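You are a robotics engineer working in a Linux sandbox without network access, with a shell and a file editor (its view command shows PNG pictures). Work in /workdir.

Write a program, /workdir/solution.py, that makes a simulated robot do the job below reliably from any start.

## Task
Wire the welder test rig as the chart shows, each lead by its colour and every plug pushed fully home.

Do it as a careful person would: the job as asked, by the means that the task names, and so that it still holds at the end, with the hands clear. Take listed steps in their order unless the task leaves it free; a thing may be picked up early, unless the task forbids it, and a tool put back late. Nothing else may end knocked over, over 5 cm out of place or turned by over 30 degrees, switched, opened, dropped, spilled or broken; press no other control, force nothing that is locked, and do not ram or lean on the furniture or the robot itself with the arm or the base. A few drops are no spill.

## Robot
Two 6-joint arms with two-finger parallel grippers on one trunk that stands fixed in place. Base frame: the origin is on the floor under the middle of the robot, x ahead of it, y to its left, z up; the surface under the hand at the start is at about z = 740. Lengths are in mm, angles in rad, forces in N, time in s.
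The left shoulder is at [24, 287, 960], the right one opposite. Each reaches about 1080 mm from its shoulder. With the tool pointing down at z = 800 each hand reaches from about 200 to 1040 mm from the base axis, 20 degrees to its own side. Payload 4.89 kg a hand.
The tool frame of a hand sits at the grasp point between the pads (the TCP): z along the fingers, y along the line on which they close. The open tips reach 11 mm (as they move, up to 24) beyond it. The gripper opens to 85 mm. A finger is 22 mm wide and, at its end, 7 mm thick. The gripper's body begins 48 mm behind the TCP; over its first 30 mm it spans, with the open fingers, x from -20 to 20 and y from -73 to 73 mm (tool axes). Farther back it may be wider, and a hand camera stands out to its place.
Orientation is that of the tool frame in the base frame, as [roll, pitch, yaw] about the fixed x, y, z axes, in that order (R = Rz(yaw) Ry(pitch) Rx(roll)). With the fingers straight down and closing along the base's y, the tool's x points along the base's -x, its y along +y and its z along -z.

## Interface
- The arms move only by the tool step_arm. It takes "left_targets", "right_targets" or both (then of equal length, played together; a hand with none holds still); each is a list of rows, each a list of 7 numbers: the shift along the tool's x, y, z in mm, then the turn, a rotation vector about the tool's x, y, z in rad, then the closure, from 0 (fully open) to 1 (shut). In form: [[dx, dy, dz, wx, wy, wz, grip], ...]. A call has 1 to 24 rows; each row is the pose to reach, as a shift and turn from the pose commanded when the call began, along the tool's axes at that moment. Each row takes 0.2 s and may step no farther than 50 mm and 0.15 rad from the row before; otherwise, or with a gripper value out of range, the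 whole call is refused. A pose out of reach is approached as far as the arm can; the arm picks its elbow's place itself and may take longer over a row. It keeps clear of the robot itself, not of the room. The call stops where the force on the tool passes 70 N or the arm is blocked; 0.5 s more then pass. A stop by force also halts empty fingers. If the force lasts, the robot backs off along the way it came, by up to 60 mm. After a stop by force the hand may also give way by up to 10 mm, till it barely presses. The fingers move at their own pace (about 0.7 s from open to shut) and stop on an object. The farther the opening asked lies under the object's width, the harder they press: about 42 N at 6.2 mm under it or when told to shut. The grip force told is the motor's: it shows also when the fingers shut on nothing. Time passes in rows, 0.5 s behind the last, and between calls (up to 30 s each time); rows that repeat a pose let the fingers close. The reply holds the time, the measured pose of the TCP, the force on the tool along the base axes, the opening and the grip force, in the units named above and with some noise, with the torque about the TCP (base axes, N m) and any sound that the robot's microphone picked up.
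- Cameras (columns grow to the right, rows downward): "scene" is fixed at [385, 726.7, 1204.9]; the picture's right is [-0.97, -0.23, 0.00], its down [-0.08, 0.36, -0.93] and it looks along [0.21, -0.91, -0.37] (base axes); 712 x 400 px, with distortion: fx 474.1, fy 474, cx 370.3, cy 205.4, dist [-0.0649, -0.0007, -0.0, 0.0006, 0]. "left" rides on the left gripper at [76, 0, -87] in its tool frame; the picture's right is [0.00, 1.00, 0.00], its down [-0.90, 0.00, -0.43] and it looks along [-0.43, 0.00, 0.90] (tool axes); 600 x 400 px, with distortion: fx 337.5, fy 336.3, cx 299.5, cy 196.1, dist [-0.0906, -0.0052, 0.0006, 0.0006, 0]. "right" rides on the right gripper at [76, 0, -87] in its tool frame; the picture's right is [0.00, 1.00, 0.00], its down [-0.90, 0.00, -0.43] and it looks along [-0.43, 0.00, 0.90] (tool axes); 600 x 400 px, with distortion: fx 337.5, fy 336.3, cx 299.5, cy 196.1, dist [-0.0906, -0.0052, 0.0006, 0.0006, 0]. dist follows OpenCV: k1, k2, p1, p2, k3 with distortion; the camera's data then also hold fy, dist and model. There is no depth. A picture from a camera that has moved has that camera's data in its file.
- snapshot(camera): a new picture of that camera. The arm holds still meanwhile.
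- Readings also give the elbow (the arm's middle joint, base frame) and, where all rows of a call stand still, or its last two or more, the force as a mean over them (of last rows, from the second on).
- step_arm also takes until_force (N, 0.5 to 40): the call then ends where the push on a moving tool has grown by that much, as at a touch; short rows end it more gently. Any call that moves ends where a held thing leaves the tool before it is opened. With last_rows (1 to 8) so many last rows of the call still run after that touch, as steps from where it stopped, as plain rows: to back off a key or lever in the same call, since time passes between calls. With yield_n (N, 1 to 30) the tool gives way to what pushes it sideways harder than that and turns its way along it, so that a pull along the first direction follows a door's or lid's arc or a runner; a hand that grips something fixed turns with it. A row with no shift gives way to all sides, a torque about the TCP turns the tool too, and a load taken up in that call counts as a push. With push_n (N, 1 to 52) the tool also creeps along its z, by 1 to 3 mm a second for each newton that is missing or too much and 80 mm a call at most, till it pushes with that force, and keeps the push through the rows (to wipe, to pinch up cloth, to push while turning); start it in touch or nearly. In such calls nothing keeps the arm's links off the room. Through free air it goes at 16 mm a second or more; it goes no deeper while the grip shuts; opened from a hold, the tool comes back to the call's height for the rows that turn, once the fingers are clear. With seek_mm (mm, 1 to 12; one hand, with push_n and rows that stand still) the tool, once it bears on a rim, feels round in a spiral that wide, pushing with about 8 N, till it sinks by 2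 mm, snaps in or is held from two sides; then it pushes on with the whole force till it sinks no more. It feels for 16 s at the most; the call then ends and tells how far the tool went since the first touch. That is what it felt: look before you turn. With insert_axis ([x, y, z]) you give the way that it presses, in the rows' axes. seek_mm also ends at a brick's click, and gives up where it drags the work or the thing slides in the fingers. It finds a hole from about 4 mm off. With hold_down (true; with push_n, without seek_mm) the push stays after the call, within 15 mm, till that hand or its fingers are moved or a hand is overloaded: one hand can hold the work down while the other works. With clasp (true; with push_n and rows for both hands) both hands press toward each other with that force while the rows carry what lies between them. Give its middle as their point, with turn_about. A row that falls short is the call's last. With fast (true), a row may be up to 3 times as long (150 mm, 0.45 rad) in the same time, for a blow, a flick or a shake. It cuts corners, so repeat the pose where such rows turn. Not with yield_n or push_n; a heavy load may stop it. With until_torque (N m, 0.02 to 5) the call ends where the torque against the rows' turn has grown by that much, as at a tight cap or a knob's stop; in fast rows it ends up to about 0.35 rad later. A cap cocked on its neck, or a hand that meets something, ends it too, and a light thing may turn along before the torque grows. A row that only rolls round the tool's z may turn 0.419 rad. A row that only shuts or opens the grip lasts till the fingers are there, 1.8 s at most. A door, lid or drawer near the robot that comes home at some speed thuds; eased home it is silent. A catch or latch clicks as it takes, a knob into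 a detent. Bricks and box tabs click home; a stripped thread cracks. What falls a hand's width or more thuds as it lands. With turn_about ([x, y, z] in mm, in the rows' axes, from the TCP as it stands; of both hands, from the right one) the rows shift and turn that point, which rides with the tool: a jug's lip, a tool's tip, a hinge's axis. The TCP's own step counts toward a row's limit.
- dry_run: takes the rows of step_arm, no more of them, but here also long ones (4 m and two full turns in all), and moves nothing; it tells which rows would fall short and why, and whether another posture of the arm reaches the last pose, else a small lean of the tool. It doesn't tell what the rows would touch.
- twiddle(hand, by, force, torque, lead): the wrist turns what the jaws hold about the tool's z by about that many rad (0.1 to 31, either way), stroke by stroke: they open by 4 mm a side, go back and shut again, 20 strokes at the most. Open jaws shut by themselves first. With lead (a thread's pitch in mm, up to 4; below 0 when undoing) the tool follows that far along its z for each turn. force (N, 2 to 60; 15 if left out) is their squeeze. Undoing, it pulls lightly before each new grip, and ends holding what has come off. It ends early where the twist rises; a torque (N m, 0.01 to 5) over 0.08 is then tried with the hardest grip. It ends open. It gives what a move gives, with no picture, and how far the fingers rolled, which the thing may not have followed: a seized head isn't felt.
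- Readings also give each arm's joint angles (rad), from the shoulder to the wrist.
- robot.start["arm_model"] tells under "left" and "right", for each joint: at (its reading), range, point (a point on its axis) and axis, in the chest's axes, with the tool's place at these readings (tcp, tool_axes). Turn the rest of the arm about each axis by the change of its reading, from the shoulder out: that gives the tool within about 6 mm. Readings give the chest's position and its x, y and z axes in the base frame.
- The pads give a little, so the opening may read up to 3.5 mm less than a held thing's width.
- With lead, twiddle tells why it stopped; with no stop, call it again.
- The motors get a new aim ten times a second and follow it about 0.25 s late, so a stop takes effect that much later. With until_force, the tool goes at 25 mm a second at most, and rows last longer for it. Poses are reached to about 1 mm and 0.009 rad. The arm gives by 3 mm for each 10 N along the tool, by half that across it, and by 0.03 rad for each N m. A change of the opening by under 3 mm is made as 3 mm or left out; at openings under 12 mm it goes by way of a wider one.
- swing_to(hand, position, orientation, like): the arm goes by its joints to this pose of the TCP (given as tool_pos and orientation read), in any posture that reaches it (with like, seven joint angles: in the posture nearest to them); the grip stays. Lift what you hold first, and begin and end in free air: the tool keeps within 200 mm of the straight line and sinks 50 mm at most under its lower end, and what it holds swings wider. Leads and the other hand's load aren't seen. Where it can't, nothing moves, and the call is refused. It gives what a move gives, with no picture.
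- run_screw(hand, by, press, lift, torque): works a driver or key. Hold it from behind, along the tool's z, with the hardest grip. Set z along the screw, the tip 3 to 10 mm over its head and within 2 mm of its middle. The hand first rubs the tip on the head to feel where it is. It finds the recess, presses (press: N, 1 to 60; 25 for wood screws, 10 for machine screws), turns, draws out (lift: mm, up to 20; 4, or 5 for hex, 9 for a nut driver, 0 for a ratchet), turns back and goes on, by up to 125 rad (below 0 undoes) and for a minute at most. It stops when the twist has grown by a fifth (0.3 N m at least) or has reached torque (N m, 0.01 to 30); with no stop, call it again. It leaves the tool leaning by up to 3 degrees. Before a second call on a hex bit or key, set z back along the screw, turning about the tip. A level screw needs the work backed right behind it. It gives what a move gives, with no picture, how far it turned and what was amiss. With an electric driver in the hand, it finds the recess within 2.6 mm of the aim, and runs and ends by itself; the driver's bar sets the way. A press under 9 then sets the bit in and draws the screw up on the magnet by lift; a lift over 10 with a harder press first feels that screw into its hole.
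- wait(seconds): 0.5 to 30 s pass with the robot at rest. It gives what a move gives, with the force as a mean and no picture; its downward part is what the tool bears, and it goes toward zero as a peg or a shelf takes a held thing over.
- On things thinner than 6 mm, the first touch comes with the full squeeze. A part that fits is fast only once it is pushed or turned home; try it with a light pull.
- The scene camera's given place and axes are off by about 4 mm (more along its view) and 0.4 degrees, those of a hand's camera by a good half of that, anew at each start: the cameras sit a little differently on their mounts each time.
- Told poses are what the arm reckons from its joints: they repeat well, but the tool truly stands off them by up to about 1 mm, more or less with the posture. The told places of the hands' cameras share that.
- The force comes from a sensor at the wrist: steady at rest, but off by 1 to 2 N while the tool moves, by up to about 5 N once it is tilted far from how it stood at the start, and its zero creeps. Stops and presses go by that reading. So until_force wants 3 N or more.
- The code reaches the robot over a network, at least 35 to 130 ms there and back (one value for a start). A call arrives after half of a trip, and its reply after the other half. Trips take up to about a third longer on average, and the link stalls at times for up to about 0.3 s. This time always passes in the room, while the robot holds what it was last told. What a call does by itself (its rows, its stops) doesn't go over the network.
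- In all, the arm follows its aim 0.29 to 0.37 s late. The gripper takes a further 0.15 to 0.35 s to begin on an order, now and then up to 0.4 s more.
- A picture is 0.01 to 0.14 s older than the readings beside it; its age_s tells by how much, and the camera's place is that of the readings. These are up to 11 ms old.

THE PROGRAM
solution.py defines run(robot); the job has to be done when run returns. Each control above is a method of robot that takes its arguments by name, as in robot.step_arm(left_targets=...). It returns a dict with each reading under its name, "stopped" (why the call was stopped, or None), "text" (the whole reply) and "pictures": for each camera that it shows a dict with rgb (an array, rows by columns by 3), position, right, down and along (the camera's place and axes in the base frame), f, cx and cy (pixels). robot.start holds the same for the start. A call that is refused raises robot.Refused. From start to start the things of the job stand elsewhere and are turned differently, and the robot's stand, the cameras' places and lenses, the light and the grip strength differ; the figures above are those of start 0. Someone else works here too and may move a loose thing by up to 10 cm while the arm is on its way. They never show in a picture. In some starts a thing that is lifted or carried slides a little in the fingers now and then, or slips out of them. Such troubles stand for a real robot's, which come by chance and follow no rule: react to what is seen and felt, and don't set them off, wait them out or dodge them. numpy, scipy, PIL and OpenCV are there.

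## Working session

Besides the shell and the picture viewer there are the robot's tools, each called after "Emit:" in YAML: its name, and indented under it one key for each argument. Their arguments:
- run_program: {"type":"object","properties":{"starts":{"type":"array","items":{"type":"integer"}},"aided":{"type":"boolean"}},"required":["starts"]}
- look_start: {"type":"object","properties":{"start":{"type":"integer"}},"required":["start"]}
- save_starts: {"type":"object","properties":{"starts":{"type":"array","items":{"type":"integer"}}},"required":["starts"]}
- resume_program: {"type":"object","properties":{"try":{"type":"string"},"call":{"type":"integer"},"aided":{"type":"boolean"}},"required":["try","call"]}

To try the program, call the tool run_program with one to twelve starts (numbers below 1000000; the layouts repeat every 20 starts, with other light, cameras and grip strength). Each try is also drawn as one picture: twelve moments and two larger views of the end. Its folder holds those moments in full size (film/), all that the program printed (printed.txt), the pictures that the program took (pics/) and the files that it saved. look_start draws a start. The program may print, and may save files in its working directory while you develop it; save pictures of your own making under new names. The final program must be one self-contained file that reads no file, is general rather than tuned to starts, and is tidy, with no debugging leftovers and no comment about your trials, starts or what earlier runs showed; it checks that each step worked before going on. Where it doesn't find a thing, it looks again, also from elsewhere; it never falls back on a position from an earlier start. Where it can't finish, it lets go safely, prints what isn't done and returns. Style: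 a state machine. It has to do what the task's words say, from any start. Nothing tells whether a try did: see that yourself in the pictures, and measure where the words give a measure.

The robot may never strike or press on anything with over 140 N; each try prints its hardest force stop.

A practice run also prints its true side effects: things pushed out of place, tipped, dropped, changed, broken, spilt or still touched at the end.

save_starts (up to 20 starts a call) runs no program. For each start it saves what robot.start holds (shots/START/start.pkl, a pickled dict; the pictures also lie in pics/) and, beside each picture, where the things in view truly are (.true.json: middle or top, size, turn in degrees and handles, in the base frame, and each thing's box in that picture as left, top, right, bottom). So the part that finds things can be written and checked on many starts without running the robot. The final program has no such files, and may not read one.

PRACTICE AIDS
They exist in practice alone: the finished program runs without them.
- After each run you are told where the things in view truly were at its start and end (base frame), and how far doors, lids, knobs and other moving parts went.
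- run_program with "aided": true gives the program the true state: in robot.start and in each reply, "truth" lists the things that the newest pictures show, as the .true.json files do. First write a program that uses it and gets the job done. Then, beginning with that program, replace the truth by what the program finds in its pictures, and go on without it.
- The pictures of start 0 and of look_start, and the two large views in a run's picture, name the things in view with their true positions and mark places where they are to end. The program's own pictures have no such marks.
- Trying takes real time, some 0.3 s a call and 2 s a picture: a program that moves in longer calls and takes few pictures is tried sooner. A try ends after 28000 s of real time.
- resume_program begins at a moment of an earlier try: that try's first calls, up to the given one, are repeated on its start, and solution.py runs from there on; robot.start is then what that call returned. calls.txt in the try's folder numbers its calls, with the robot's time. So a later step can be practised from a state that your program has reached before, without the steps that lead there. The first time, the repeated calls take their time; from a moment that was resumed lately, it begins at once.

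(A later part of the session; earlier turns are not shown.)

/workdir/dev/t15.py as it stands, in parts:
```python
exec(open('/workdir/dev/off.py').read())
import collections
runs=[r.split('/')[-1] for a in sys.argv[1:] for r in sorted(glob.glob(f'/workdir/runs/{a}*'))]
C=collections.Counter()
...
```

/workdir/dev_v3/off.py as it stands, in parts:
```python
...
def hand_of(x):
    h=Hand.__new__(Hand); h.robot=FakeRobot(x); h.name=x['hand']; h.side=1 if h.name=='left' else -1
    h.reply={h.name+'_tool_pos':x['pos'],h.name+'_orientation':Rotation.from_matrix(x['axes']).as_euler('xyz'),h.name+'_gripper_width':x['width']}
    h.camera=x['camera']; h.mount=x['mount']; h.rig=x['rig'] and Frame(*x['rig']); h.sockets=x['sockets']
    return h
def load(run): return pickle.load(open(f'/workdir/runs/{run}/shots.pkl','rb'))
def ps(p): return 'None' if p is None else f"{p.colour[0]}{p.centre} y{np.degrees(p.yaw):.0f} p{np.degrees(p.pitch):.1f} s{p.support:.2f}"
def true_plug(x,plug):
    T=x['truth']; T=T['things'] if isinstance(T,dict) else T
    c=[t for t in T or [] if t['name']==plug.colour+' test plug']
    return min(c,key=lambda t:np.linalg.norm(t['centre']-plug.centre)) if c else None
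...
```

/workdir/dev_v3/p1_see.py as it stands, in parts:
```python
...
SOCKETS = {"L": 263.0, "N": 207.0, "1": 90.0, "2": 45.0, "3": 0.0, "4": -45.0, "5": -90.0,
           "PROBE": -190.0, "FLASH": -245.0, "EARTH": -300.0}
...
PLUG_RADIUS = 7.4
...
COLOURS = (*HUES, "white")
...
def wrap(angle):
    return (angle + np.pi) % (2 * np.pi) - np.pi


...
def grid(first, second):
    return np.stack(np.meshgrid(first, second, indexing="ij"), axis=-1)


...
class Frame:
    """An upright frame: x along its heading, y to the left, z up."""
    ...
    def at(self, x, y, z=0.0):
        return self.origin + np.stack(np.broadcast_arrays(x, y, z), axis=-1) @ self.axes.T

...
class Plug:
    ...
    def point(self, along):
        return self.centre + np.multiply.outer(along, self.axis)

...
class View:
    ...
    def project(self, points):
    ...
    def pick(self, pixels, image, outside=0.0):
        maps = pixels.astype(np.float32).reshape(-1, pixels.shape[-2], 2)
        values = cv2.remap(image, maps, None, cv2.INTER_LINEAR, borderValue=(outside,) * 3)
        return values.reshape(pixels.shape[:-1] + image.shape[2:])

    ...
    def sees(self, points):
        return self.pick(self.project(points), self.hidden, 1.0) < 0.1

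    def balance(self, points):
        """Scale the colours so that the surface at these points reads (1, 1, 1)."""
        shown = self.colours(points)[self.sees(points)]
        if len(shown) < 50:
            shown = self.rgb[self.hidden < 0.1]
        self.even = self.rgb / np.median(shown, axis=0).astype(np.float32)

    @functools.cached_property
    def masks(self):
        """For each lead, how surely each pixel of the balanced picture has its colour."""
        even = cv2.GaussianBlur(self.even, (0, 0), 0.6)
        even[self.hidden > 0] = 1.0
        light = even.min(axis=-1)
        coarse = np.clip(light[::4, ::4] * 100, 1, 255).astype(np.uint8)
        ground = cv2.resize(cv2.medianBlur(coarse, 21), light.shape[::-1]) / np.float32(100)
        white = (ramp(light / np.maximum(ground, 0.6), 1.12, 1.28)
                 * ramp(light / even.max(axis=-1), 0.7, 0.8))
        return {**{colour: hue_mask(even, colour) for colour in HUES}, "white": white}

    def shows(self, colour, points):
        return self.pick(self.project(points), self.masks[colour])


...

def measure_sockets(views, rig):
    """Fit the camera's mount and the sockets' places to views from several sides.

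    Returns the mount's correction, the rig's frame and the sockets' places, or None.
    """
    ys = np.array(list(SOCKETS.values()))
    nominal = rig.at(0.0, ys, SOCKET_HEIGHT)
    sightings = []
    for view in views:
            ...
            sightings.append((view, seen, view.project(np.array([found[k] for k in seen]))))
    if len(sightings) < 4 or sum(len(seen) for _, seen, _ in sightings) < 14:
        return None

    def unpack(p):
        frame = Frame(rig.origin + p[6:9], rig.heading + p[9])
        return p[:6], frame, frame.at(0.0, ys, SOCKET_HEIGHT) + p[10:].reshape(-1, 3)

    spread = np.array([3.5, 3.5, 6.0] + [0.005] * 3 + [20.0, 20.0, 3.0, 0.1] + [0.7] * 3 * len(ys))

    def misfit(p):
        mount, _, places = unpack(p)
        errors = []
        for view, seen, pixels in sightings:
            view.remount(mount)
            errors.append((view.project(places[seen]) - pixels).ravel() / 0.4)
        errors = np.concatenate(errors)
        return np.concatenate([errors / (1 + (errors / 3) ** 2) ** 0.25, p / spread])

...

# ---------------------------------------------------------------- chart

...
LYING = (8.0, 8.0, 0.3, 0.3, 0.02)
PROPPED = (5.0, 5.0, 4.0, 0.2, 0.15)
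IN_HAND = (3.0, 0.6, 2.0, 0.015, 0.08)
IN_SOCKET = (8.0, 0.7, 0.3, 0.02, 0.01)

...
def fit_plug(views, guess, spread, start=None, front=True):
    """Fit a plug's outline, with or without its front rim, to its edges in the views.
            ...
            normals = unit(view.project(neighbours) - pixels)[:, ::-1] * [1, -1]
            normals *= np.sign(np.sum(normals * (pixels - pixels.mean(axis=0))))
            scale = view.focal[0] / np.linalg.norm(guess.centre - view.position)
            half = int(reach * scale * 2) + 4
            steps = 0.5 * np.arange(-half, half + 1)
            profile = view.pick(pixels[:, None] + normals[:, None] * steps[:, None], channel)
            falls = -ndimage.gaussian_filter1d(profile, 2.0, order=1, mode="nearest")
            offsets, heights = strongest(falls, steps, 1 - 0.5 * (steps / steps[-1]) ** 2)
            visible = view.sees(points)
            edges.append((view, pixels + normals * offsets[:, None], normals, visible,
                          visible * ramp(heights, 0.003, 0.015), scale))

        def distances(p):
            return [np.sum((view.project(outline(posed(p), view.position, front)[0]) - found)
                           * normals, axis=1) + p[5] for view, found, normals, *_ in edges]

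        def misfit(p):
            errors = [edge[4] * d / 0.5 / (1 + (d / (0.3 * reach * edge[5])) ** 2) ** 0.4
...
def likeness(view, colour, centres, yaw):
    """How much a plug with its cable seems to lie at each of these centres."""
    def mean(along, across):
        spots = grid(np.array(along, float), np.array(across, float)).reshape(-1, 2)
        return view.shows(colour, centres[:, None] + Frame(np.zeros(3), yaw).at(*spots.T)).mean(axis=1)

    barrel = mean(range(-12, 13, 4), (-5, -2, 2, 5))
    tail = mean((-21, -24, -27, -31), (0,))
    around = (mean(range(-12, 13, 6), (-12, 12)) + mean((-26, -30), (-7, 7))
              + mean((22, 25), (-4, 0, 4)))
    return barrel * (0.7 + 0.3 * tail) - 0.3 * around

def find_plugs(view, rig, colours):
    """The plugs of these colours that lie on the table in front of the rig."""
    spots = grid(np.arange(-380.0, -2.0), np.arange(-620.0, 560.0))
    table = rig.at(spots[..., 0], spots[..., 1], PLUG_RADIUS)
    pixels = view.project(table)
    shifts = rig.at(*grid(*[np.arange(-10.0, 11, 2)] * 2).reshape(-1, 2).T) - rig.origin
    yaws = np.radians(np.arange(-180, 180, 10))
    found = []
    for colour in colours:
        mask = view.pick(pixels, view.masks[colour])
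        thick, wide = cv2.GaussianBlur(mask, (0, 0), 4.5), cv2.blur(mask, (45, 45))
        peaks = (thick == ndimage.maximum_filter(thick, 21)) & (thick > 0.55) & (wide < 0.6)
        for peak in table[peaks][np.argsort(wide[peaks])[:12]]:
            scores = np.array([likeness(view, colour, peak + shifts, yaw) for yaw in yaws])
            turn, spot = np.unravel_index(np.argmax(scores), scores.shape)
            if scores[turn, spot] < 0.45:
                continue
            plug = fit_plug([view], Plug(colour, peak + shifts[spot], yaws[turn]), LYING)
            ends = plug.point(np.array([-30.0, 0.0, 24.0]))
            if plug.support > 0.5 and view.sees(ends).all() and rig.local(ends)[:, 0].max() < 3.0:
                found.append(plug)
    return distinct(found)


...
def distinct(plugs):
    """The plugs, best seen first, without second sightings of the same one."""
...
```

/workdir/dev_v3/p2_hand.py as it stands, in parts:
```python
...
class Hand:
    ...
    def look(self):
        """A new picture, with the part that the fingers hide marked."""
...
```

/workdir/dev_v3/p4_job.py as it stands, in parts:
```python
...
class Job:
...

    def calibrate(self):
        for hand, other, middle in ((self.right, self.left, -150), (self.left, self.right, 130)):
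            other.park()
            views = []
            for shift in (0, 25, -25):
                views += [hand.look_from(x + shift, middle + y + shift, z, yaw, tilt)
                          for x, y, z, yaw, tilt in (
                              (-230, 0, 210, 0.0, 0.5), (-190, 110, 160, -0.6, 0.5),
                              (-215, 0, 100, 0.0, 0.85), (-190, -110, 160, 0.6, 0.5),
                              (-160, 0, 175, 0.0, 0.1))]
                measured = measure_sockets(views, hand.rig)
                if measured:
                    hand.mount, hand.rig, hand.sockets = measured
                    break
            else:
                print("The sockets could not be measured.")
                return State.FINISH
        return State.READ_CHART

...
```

```bash
cd /workdir; cat > dev/t17.py <<'E'
exec(open('/workdir/dev/off.py').read())
import inspect as I, multiprocessing as mp
src=open('/workdir/dev/p1_see.py').read(); src=src[src.index('def measure_sockets'):src.index('# ---------------------------------------------------------------- chart')]
def one(a):
    run,sub=a
    s=src
    for x,y in sub: assert x in s; s=s.replace(x,y)
    exec(s,globals())
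    S=load(run); out=[]
    for name in('left','right'):
        xs=[x for x in S if x['state']=='calibrate' and x['hand']==name]
        vs=[hand_of(x).look() for x in xs]; m,f,so=measure_sockets(vs,Frame(*xs[0]['rig']))
        o=f.origin; t=np.array([695.5+50*round((o[0]-695.5)/50),-70+50*round((o[1]+70)/50),740])
        E=[]
        for i,x in enumerate(S):
            if x['state']=='inspect' and x['hand']==name and S[i-1]['state']!='inspect':
                ys=[dict(y,mount=m,rig=(f.origin,f.heading)) for y in S[i:i+3]]; V=[hand_of(y).look() for y in ys]; e=Plug(*x['plug']); tp=true_plug(x,e)
                if tp is None or tp['centre'][2]>748: continue
                p=fit_plug(V,replace(e,centre=np.append(e.centre[:2],f.origin[2]+PLUG_RADIUS)),LYING); E.append([*(p.point(0.75)-tp['centre']),p.support])
        out.append([*(o-t),*np.mean(E,0)])
    return out
runs=[r.split('/')[-1] for r in sorted(glob.glob('/workdir/runs/01[01]*'))]
np.set_printoptions(precision=2)
for sub in eval(sys.argv[1]):
    with mp.Pool(2) as p: R=np.array(sum(p.map(one,[(r,sub) for r in runs]),[]))
    print(sub); print(' mean',R.mean(0),'\n sd  ',R.std(0),'\n max ',np.abs(R).max(0), R[:,-1].min())
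E
python dev/t17.py "[[],[('20.0, 20.0, 3.0, 0.1','20.0, 20.0, 0.6, 0.1')],[('20.0, 20.0, 3.0, 0.1','20.0, 20.0, 0.3, 0.1'),('[0.7] * 3','[0.3] * 3')],[('20.0, 20.0, 3.0, 0.1','20.0, 20.0, 0.3, 0.1'),('[0.7] * 3','[0.3] * 3'),('ravel() / 0.4','ravel() / 1.0')]]"
```

```text
[]
 mean [-0.46  0.24  0.12 -0.43  0.37  0.18  0.88] 
 sd   [0.47 0.72 0.6  0.32 0.81 0.64 0.07] 
 max  [1.42 1.77 1.26 1.12 1.76 1.64 0.97] 0.694481143951416
[('20.0, 20.0, 3.0, 0.1', '20.0, 20.0, 0.6, 0.1')]
 mean [-0.46  0.24  0.05 -0.44  0.37  0.1   0.88] 
 sd   [0.47 0.72 0.29 0.29 0.81 0.41 0.07] 
 max  [1.42 1.77 0.59 1.14 1.8  1.08 0.97] 0.7057222700119018
[('20.0, 20.0, 3.0, 0.1', '20.0, 20.0, 0.3, 0.1'), ('[0.7] * 3', '[0.3] * 3')]
 mean [-0.46  0.25  0.02 -0.45  0.35  0.07  0.89] 
 sd   [0.46 0.71 0.15 0.3  0.75 0.35 0.06] 
 max  [1.41 1.78 0.29 1.22 1.66 1.02 0.97] 0.7067174190945095
[('20.0, 20.0, 3.0, 0.1', '20.0, 20.0, 0.3, 0.1'), ('[0.7] * 3', '[0.3] * 3'), ('ravel() / 0.4', 'ravel() / 1.0')]
 mean [-0.43  0.24  0.   -0.45  0.37  0.05  0.89] 
 sd   [0.46 0.69 0.04 0.3  0.67 0.35 0.06] 
 max  [1.47 1.84 0.07 1.16 1.46 0.79 0.97] 0.7047045389811198
```

```bash
cd /workdir; grep -B0 " 4 views" runs/011_start{4,6,11}/log.txt | cut -c1-260; python - <<'E'
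import pickle,cv2,numpy as np
ims=[]
for r,i in (('011_start4',93),('011_start6',73),('011_start11',38),('011_start11',72)):
    S=pickle.load(open(f'/workdir/runs/{r}/shots.pkl','rb'))
    ims.append(np.hstack([S[k]['pic']['rgb'][:,:,::-1] for k in range(i,i+3)]))
cv2.imwrite('/workdir/tmp/a.png',np.vstack(ims))
E
```

```text
runs/011_start4/log.txt:    4 views L:r(-141,108,-12)=0.6+0.0 4:y(-59,-83,24)=0.0+0.0
--
runs/011_start6/log.txt:    4 views N:b(-117,310,-4)=0.0+17.0 1:b(-122,224,-3)=1.2+1.5 3:w(-127,34,65)=0.0+0.5
--
runs/011_start11/log.txt:    4 views 2:r(-44,92,-25)=0.0+4.4 FLASH:y(-66,-169,-17)=0.0+2.1 EARTH:g(-147,-316,-71)=0.0+2.1 N:b(-98,352,18)=0.3+20.6 1:b(-71,269,17)=0.9+9.3 3:w(-122,55,-0)=0.0+12.2 PROBE:w(-121,-31,-1)=0.9+6.1
--
runs/011_start11/log.txt:    4 views 2:r(-44,92,-25)=0.0+1.1 N:b(-98,352,19)=0.0+19.8 1:b(-71,269,18)=1.0+8.5
```

View /workdir/tmp/a.png

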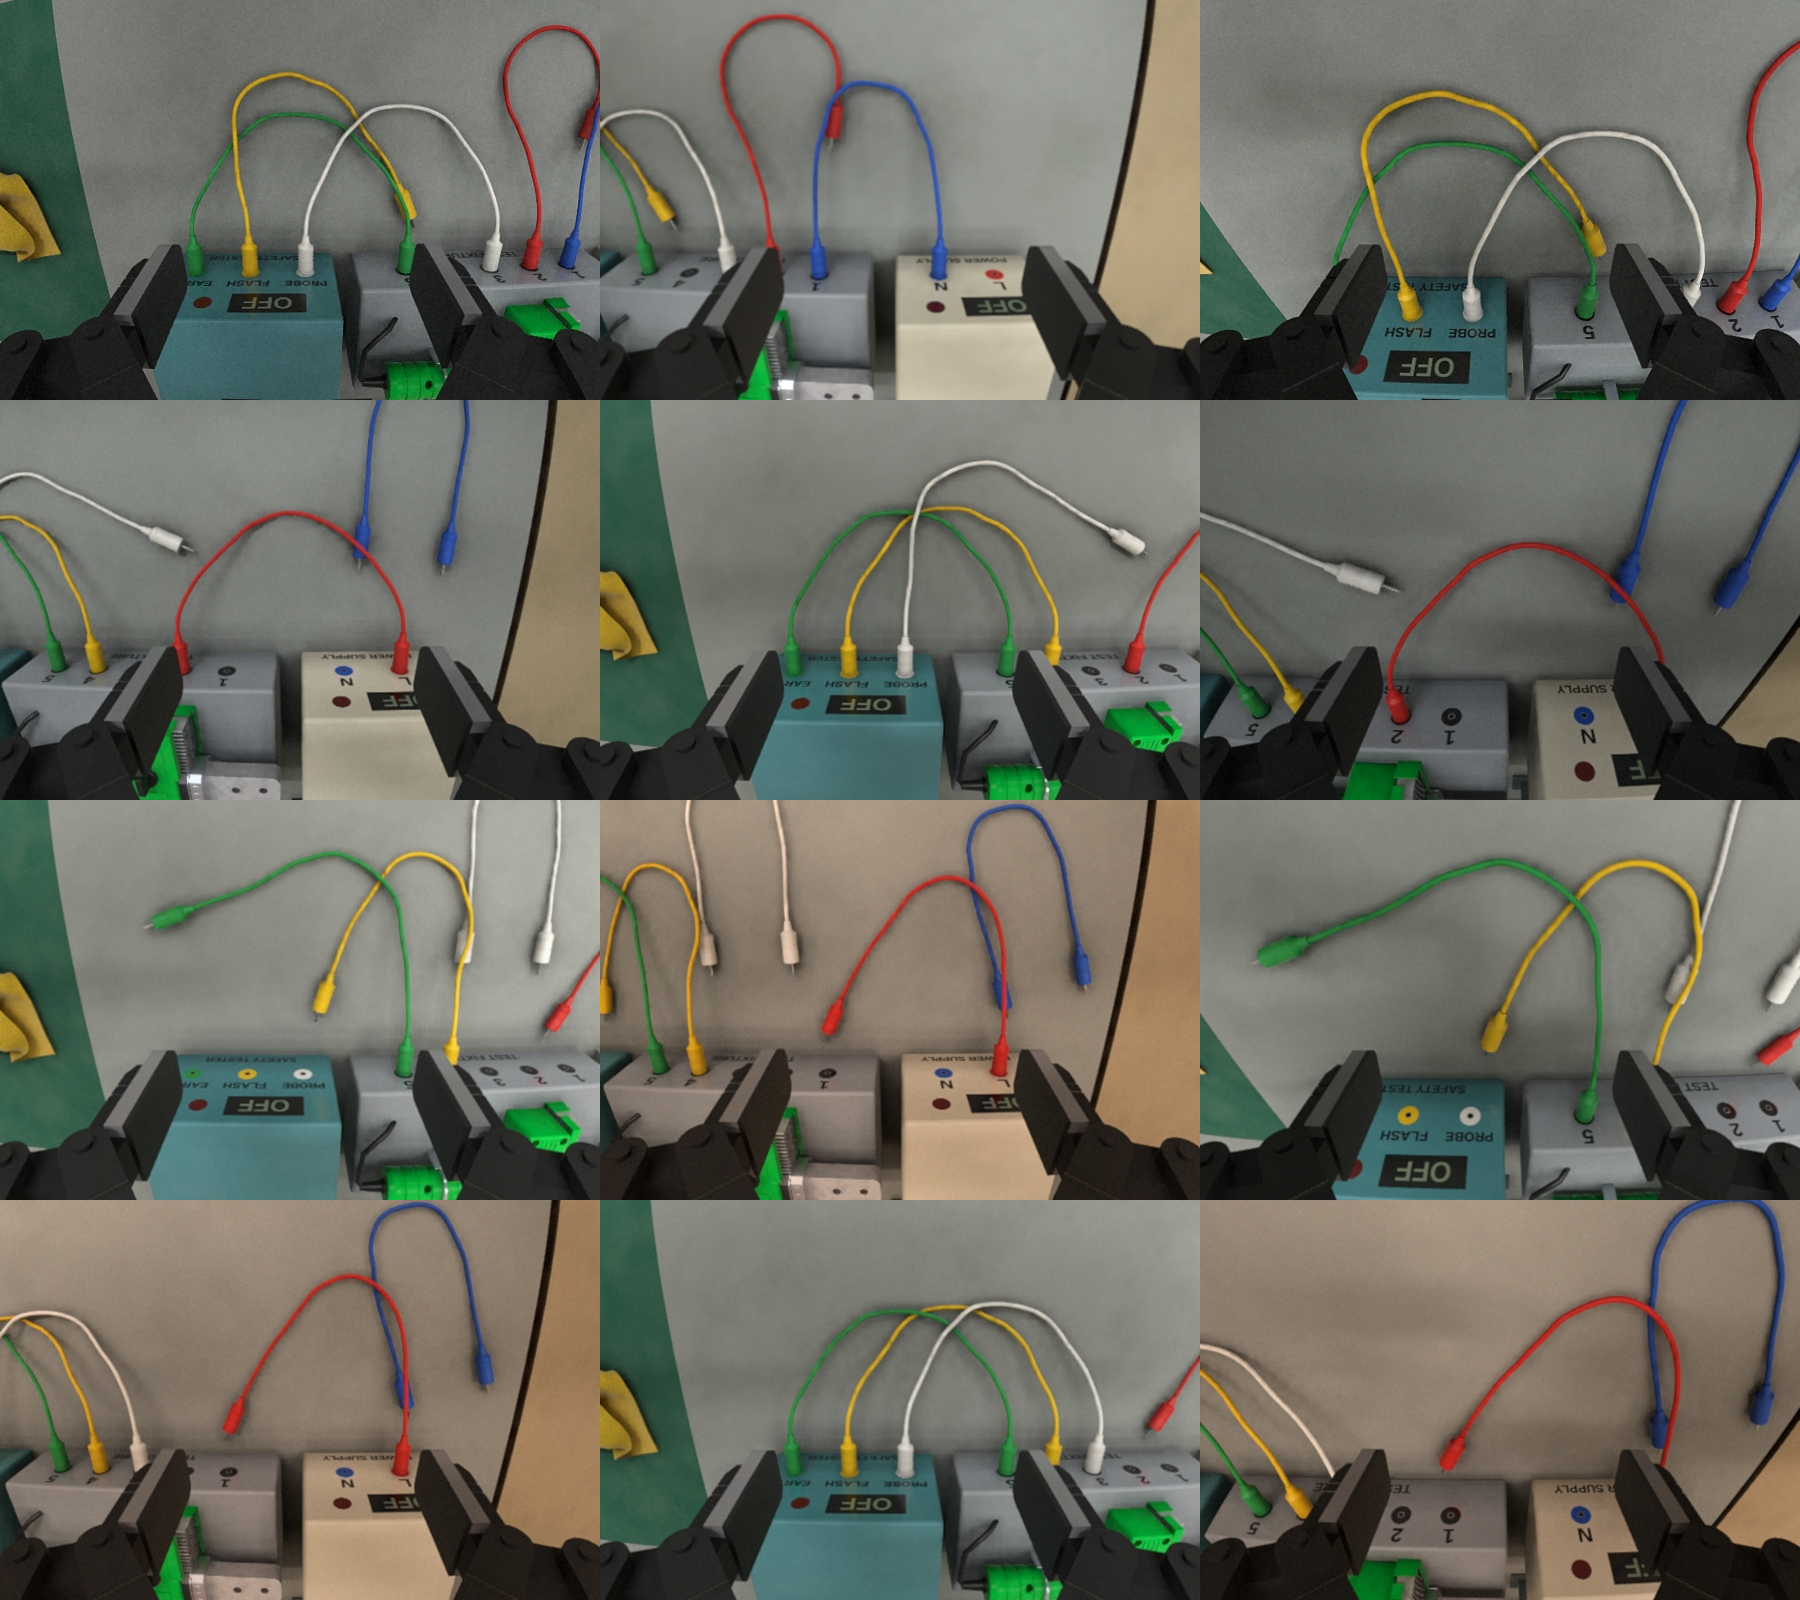

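```bash
cd /workdir; cat > dev/chk.py <<'E'
"""true end state from the truth beside the verify pictures (aided runs)"""
import sys,glob,pickle,numpy as np
SO=dict(zip("L N 1 2 3 4 5 PROBE FLASH EARTH".split(),zip((263,207,90,45,0,-45,-90,-190,-245,-300),'red blue blue red white yellow green white yellow green'.split())))
for d in sorted(sum([glob.glob(f'/workdir/runs/{r}*') for r in sys.argv[1:]],[])):
    S=pickle.load(open(d+'/shots.pkl','rb')); o=S[-1]['rig'][0]; o=np.array([695.5+50*round((o[0]-695.5)/50),-70+50*round((o[1]+70)/50)])
    ok=set()
    for x in S:
        if x['state']=='verify':
            for t in x['truth'] or []:
                for k,(y,c) in SO.items():
                    if t['name']==c+' test plug' and np.abs(np.array(t['centre'])-[o[0]-14,o[1]+y,782]).max()<1.6: ok.add(k)
    print(d.split('/')[-1],'missing',[k for k in SO if k not in ok],end='; ')
E
python dev/chk.py 011; python - <<'E'
import cv2,numpy as np,glob
ims=[]
for r in (6,13,15,7,12,14):
    f=sorted(glob.glob(f'/workdir/runs/011_start{r}/film/*'))
    if r==6: print(f)
    im=cv2.imread(f'/workdir/runs/011_start{r}/film.png'); 
    import pickle
    S=pickle.load(open(f'/workdir/runs/011_start{r}/shots.pkl','rb'))
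    k=[i for i,x in enumerate(S) if x['state']=='survey'][-2:]
    ims.append(np.hstack([S[i]['pic']['rgb'][:,:,::-1] for i in k]+[S[-2]['pic']['rgb'][:,:,::-1]]))
cv2.imwrite('/workdir/tmp/a.png',cv2.resize(np.vstack(ims),None,fx=0.7,fy=0.7,interpolation=cv2.INTER_AREA))
E
```

```text
011_start10 missing []; 011_start11 missing []; 011_start12 missing []; 011_start13 missing []; 011_start14 missing []; 011_start15 missing []; 011_start4 missing []; 011_start5 missing []; 011_start6 missing []; 011_start7 missing []; 011_start8 missing []; 011_start9 missing []; ['/workdir/runs/011_start6/film/00_0s.png', '/workdir/runs/011_start6/film/01_27s.png', '/workdir/runs/011_start6/film/02_68s.png', '/workdir/runs/011_start6/film/03_97s.png', '/workdir/runs/011_start6/film/04_122s.png', '/workdir/runs/011_start6/film/05_177s.png', '/workdir/runs/011_start6/film/06_225s.png', '/workdir/runs/011_start6/film/07_318s.png', '/workdir/runs/011_start6/film/08_395s.png', '/workdir/runs/011_start6/film/09_489s.png', '/workdir/runs/011_start6/film/10_672s.png', '/workdir/runs/011_start6/film/11_732s.png']
```

View /workdir/tmp/a.png

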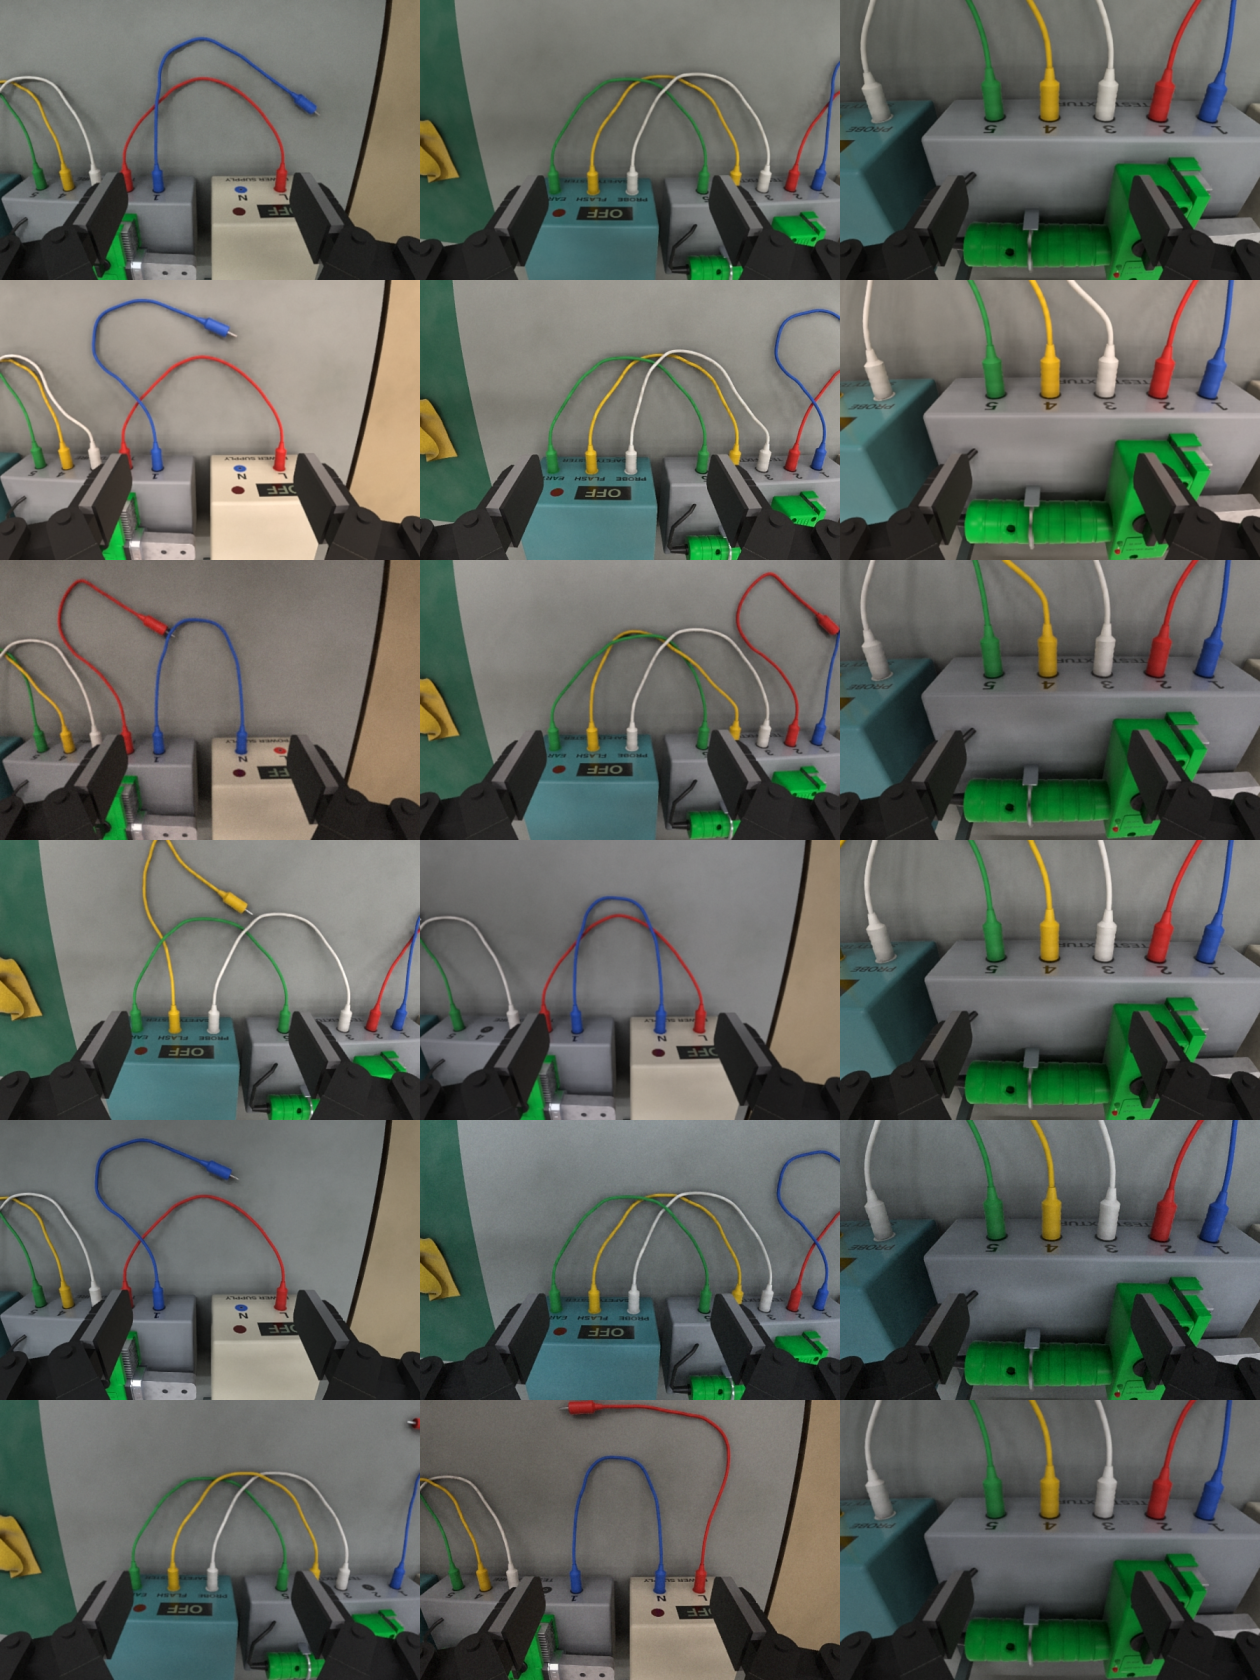

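```bash
cd /workdir; cat > dev/t18.py <<'E'
"""survey detection against the truth, per pair of views"""
exec(open('/workdir/dev/off.py').read())
import multiprocessing as mp
chart=dict(zip(SOCKETS,'red blue blue red white yellow green white yellow green'.split()))
def one(run):
    S=load(run); out=[]; n=0; t0=time.process_time()
    for i,x in enumerate(S):
        if x['state']=='survey' and S[i-1]['state']!='survey':
            P=[];T={}
            cols=[c for c in COLOURS if any(chart[s]==c and s not in x['seated'] for s in SOCKETS)]
            for y in S[i:i+2]:
                h=hand_of(y); P=distinct(P+find_plugs(h.look(),h.rig,cols))
                for t in y['truth'] or []:
                    if t['name'].endswith('plug') and t['centre'][2]<775: T[(t['name'].split()[0],tuple(np.round(np.array(t['centre'])/6)))]=t
            TT=[]
            for t in T.values():
                if not any(u['name']==t['name'] and np.linalg.norm(np.subtract(u['centre'],t['centre']))<8 for u in TT): TT.append(t)
            n+=len(TT)
            for t in TT:
                c=[p for p in P if p.colour==t['name'].split()[0] and np.linalg.norm((p.centre-t['centre'])[:2])<8 and abs(wrap(p.yaw-np.radians(t['yaw']+90)))<0.25]
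                if not c: out.append(f"{run} {i} MISS {t['name']} {t['centre']} {t['yaw']+90}")
                elif c[0].support<0.6: out.append(f"{run} {i} weak {ps(c[0])}")
            for p in P:
                if not any(p.colour==t['name'].split()[0] and np.linalg.norm((p.centre-t['centre'])[:2])<8 and abs(wrap(p.yaw-np.radians(t['yaw']+90)))<0.25 for t in TT): out.append(f"{run} {i} FALSE {ps(p)}")
    return n,out,time.process_time()-t0
runs=[r.split('/')[-1] for a in sys.argv[1:] for r in sorted(glob.glob(f'/workdir/runs/{a}*'))]
with mp.Pool(2) as p: R=p.map(one,runs)
for n,o,t in R:
    for l in o: print(l)
print(sum(r[0] for r in R),sum(r[2] for r in R))
E
OMP_NUM_THREADS=1 python dev/t18.py 011 010_start1 010_start2 010_start3
```

```text
011_start11 30 MISS white test plug [675.0, 49.0, 747.0] 0.0
011_start11 30 FALSE w[671.9  50.2 747.5] y-181 p0.1 s0.68
011_start11 38 MISS blue test plug [725.0, 350.0, 747.0] 19.0
011_start11 72 MISS blue test plug [725.0, 350.0, 747.0] 19.0
011_start4 93 MISS red test plug [701.0, 86.0, 748.0] -10.0
011_start5 70 FALSE w[697.9  73.9 748.4] y69 p-0.1 s0.74
011_start6 73 MISS blue test plug [624.0, 253.0, 747.0] -4.0
010_start3 78 MISS blue test plug [748.0, 170.0, 748.0] -2.0
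010_start3 78 FALSE b[737.9 170.  747.5] y-2 p-0.0 s0.62
847 138.11291866199997
```

```bash
cd /workdir; python - <<'E'
p='/workdir/dev/p1_see.py'; s=open(p).read()
def rep(a,b):
    global s
    assert a in s,a
    s=s.replace(a,b)
rep('''    def shows(self, colour, points):
        return self.pick(self.project(points), self.masks[colour])
''','''    @functools.cached_property
    def covers(self):
        """For each lead, how surely each pixel shows another lead, which may be hiding it."""
        return {colour: cv2.dilate(np.max([self.masks[other] for other in COLOURS
                                           if other != colour], axis=0), np.ones((3, 3)))
                for colour in COLOURS}

    def shows(self, colour, points):
        return self.pick(self.project(points), self.masks[colour])

    def covered(self, colour, points):
        return self.pick(self.project(points), self.covers[colour])
''')
rep('''            visible = view.sees(points)
''','''            visible = view.sees(points) & (view.covered(guess.colour, points) < 0.5)
''')
rep('''    def mean(along, across):
        spots = grid(np.array(along, float), np.array(across, float)).reshape(-1, 2)
        return view.shows(colour, centres[:, None] + Frame(np.zeros(3), yaw).at(*spots.T)).mean(axis=1)

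    barrel = mean(range(-12, 13, 4), (-5, -2, 2, 5))
    tail = mean((-21, -24, -27, -31), (0,))
    around = (mean(range(-12, 13, 6), (-12, 12)) + mean((-26, -30), (-7, 7))
              + mean((22, 25), (-4, 0, 4)))
''','''    def mean(along, across, benefit=0.0):
        spots = grid(np.array(along, float), np.array(across, float)).reshape(-1, 2)
        points = centres[:, None] + Frame(np.zeros(3), yaw).at(*spots.T)
        doubt = benefit and benefit * view.covered(colour, points)
        return np.maximum(view.shows(colour, points), doubt).mean(axis=1)

    barrel = mean(range(-12, 13, 4), (-5, -2, 2, 5), 0.6)
    tail = mean((-21, -24, -27, -31, -36), (0,), 0.6)
    around = (mean(range(-12, 13, 6), (-12, 12)) + mean((-26, -30), (-7, 7))
              + mean((22, 25), (-4, 0, 4)))
''')
rep('''(thick > 0.55) & (wide < 0.6)''','''(thick > 0.44) & (wide < 0.6)''')
rep('''table[peaks][np.argsort(wide[peaks])[:12]]''','''table[peaks][np.argsort((wide - thick)[peaks])[:12]]''')
rep('''            if scores[turn, spot] < 0.45:''','''            if scores[turn, spot] < 0.5:''')
rep('''[20.0, 20.0, 3.0, 0.1] + [0.7] * 3''','''[20.0, 20.0, 0.5, 0.1] + [0.4] * 3''')
rep('''.ravel() / 0.4)''','''.ravel() / 0.6)''')
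rep('''IN_HAND = (3.0, 0.6, 2.0, 0.015, 0.08)
''','''AS_GRASPED = (3.0, 0.6, 1.5, 0.015, 0.008)
SLIPPED = (3.0, 0.6, 2.0, 0.015, 0.08)
''')
open(p,'w').write(s)
E
OMP_NUM_THREADS=1 python dev/t18.py 011 010_start1 010_start2 010_start3
```

```text
011_start15 54 FALSE b[572.3  47.4 747.1] y11 p0.0 s0.53
847 166.404328604
```

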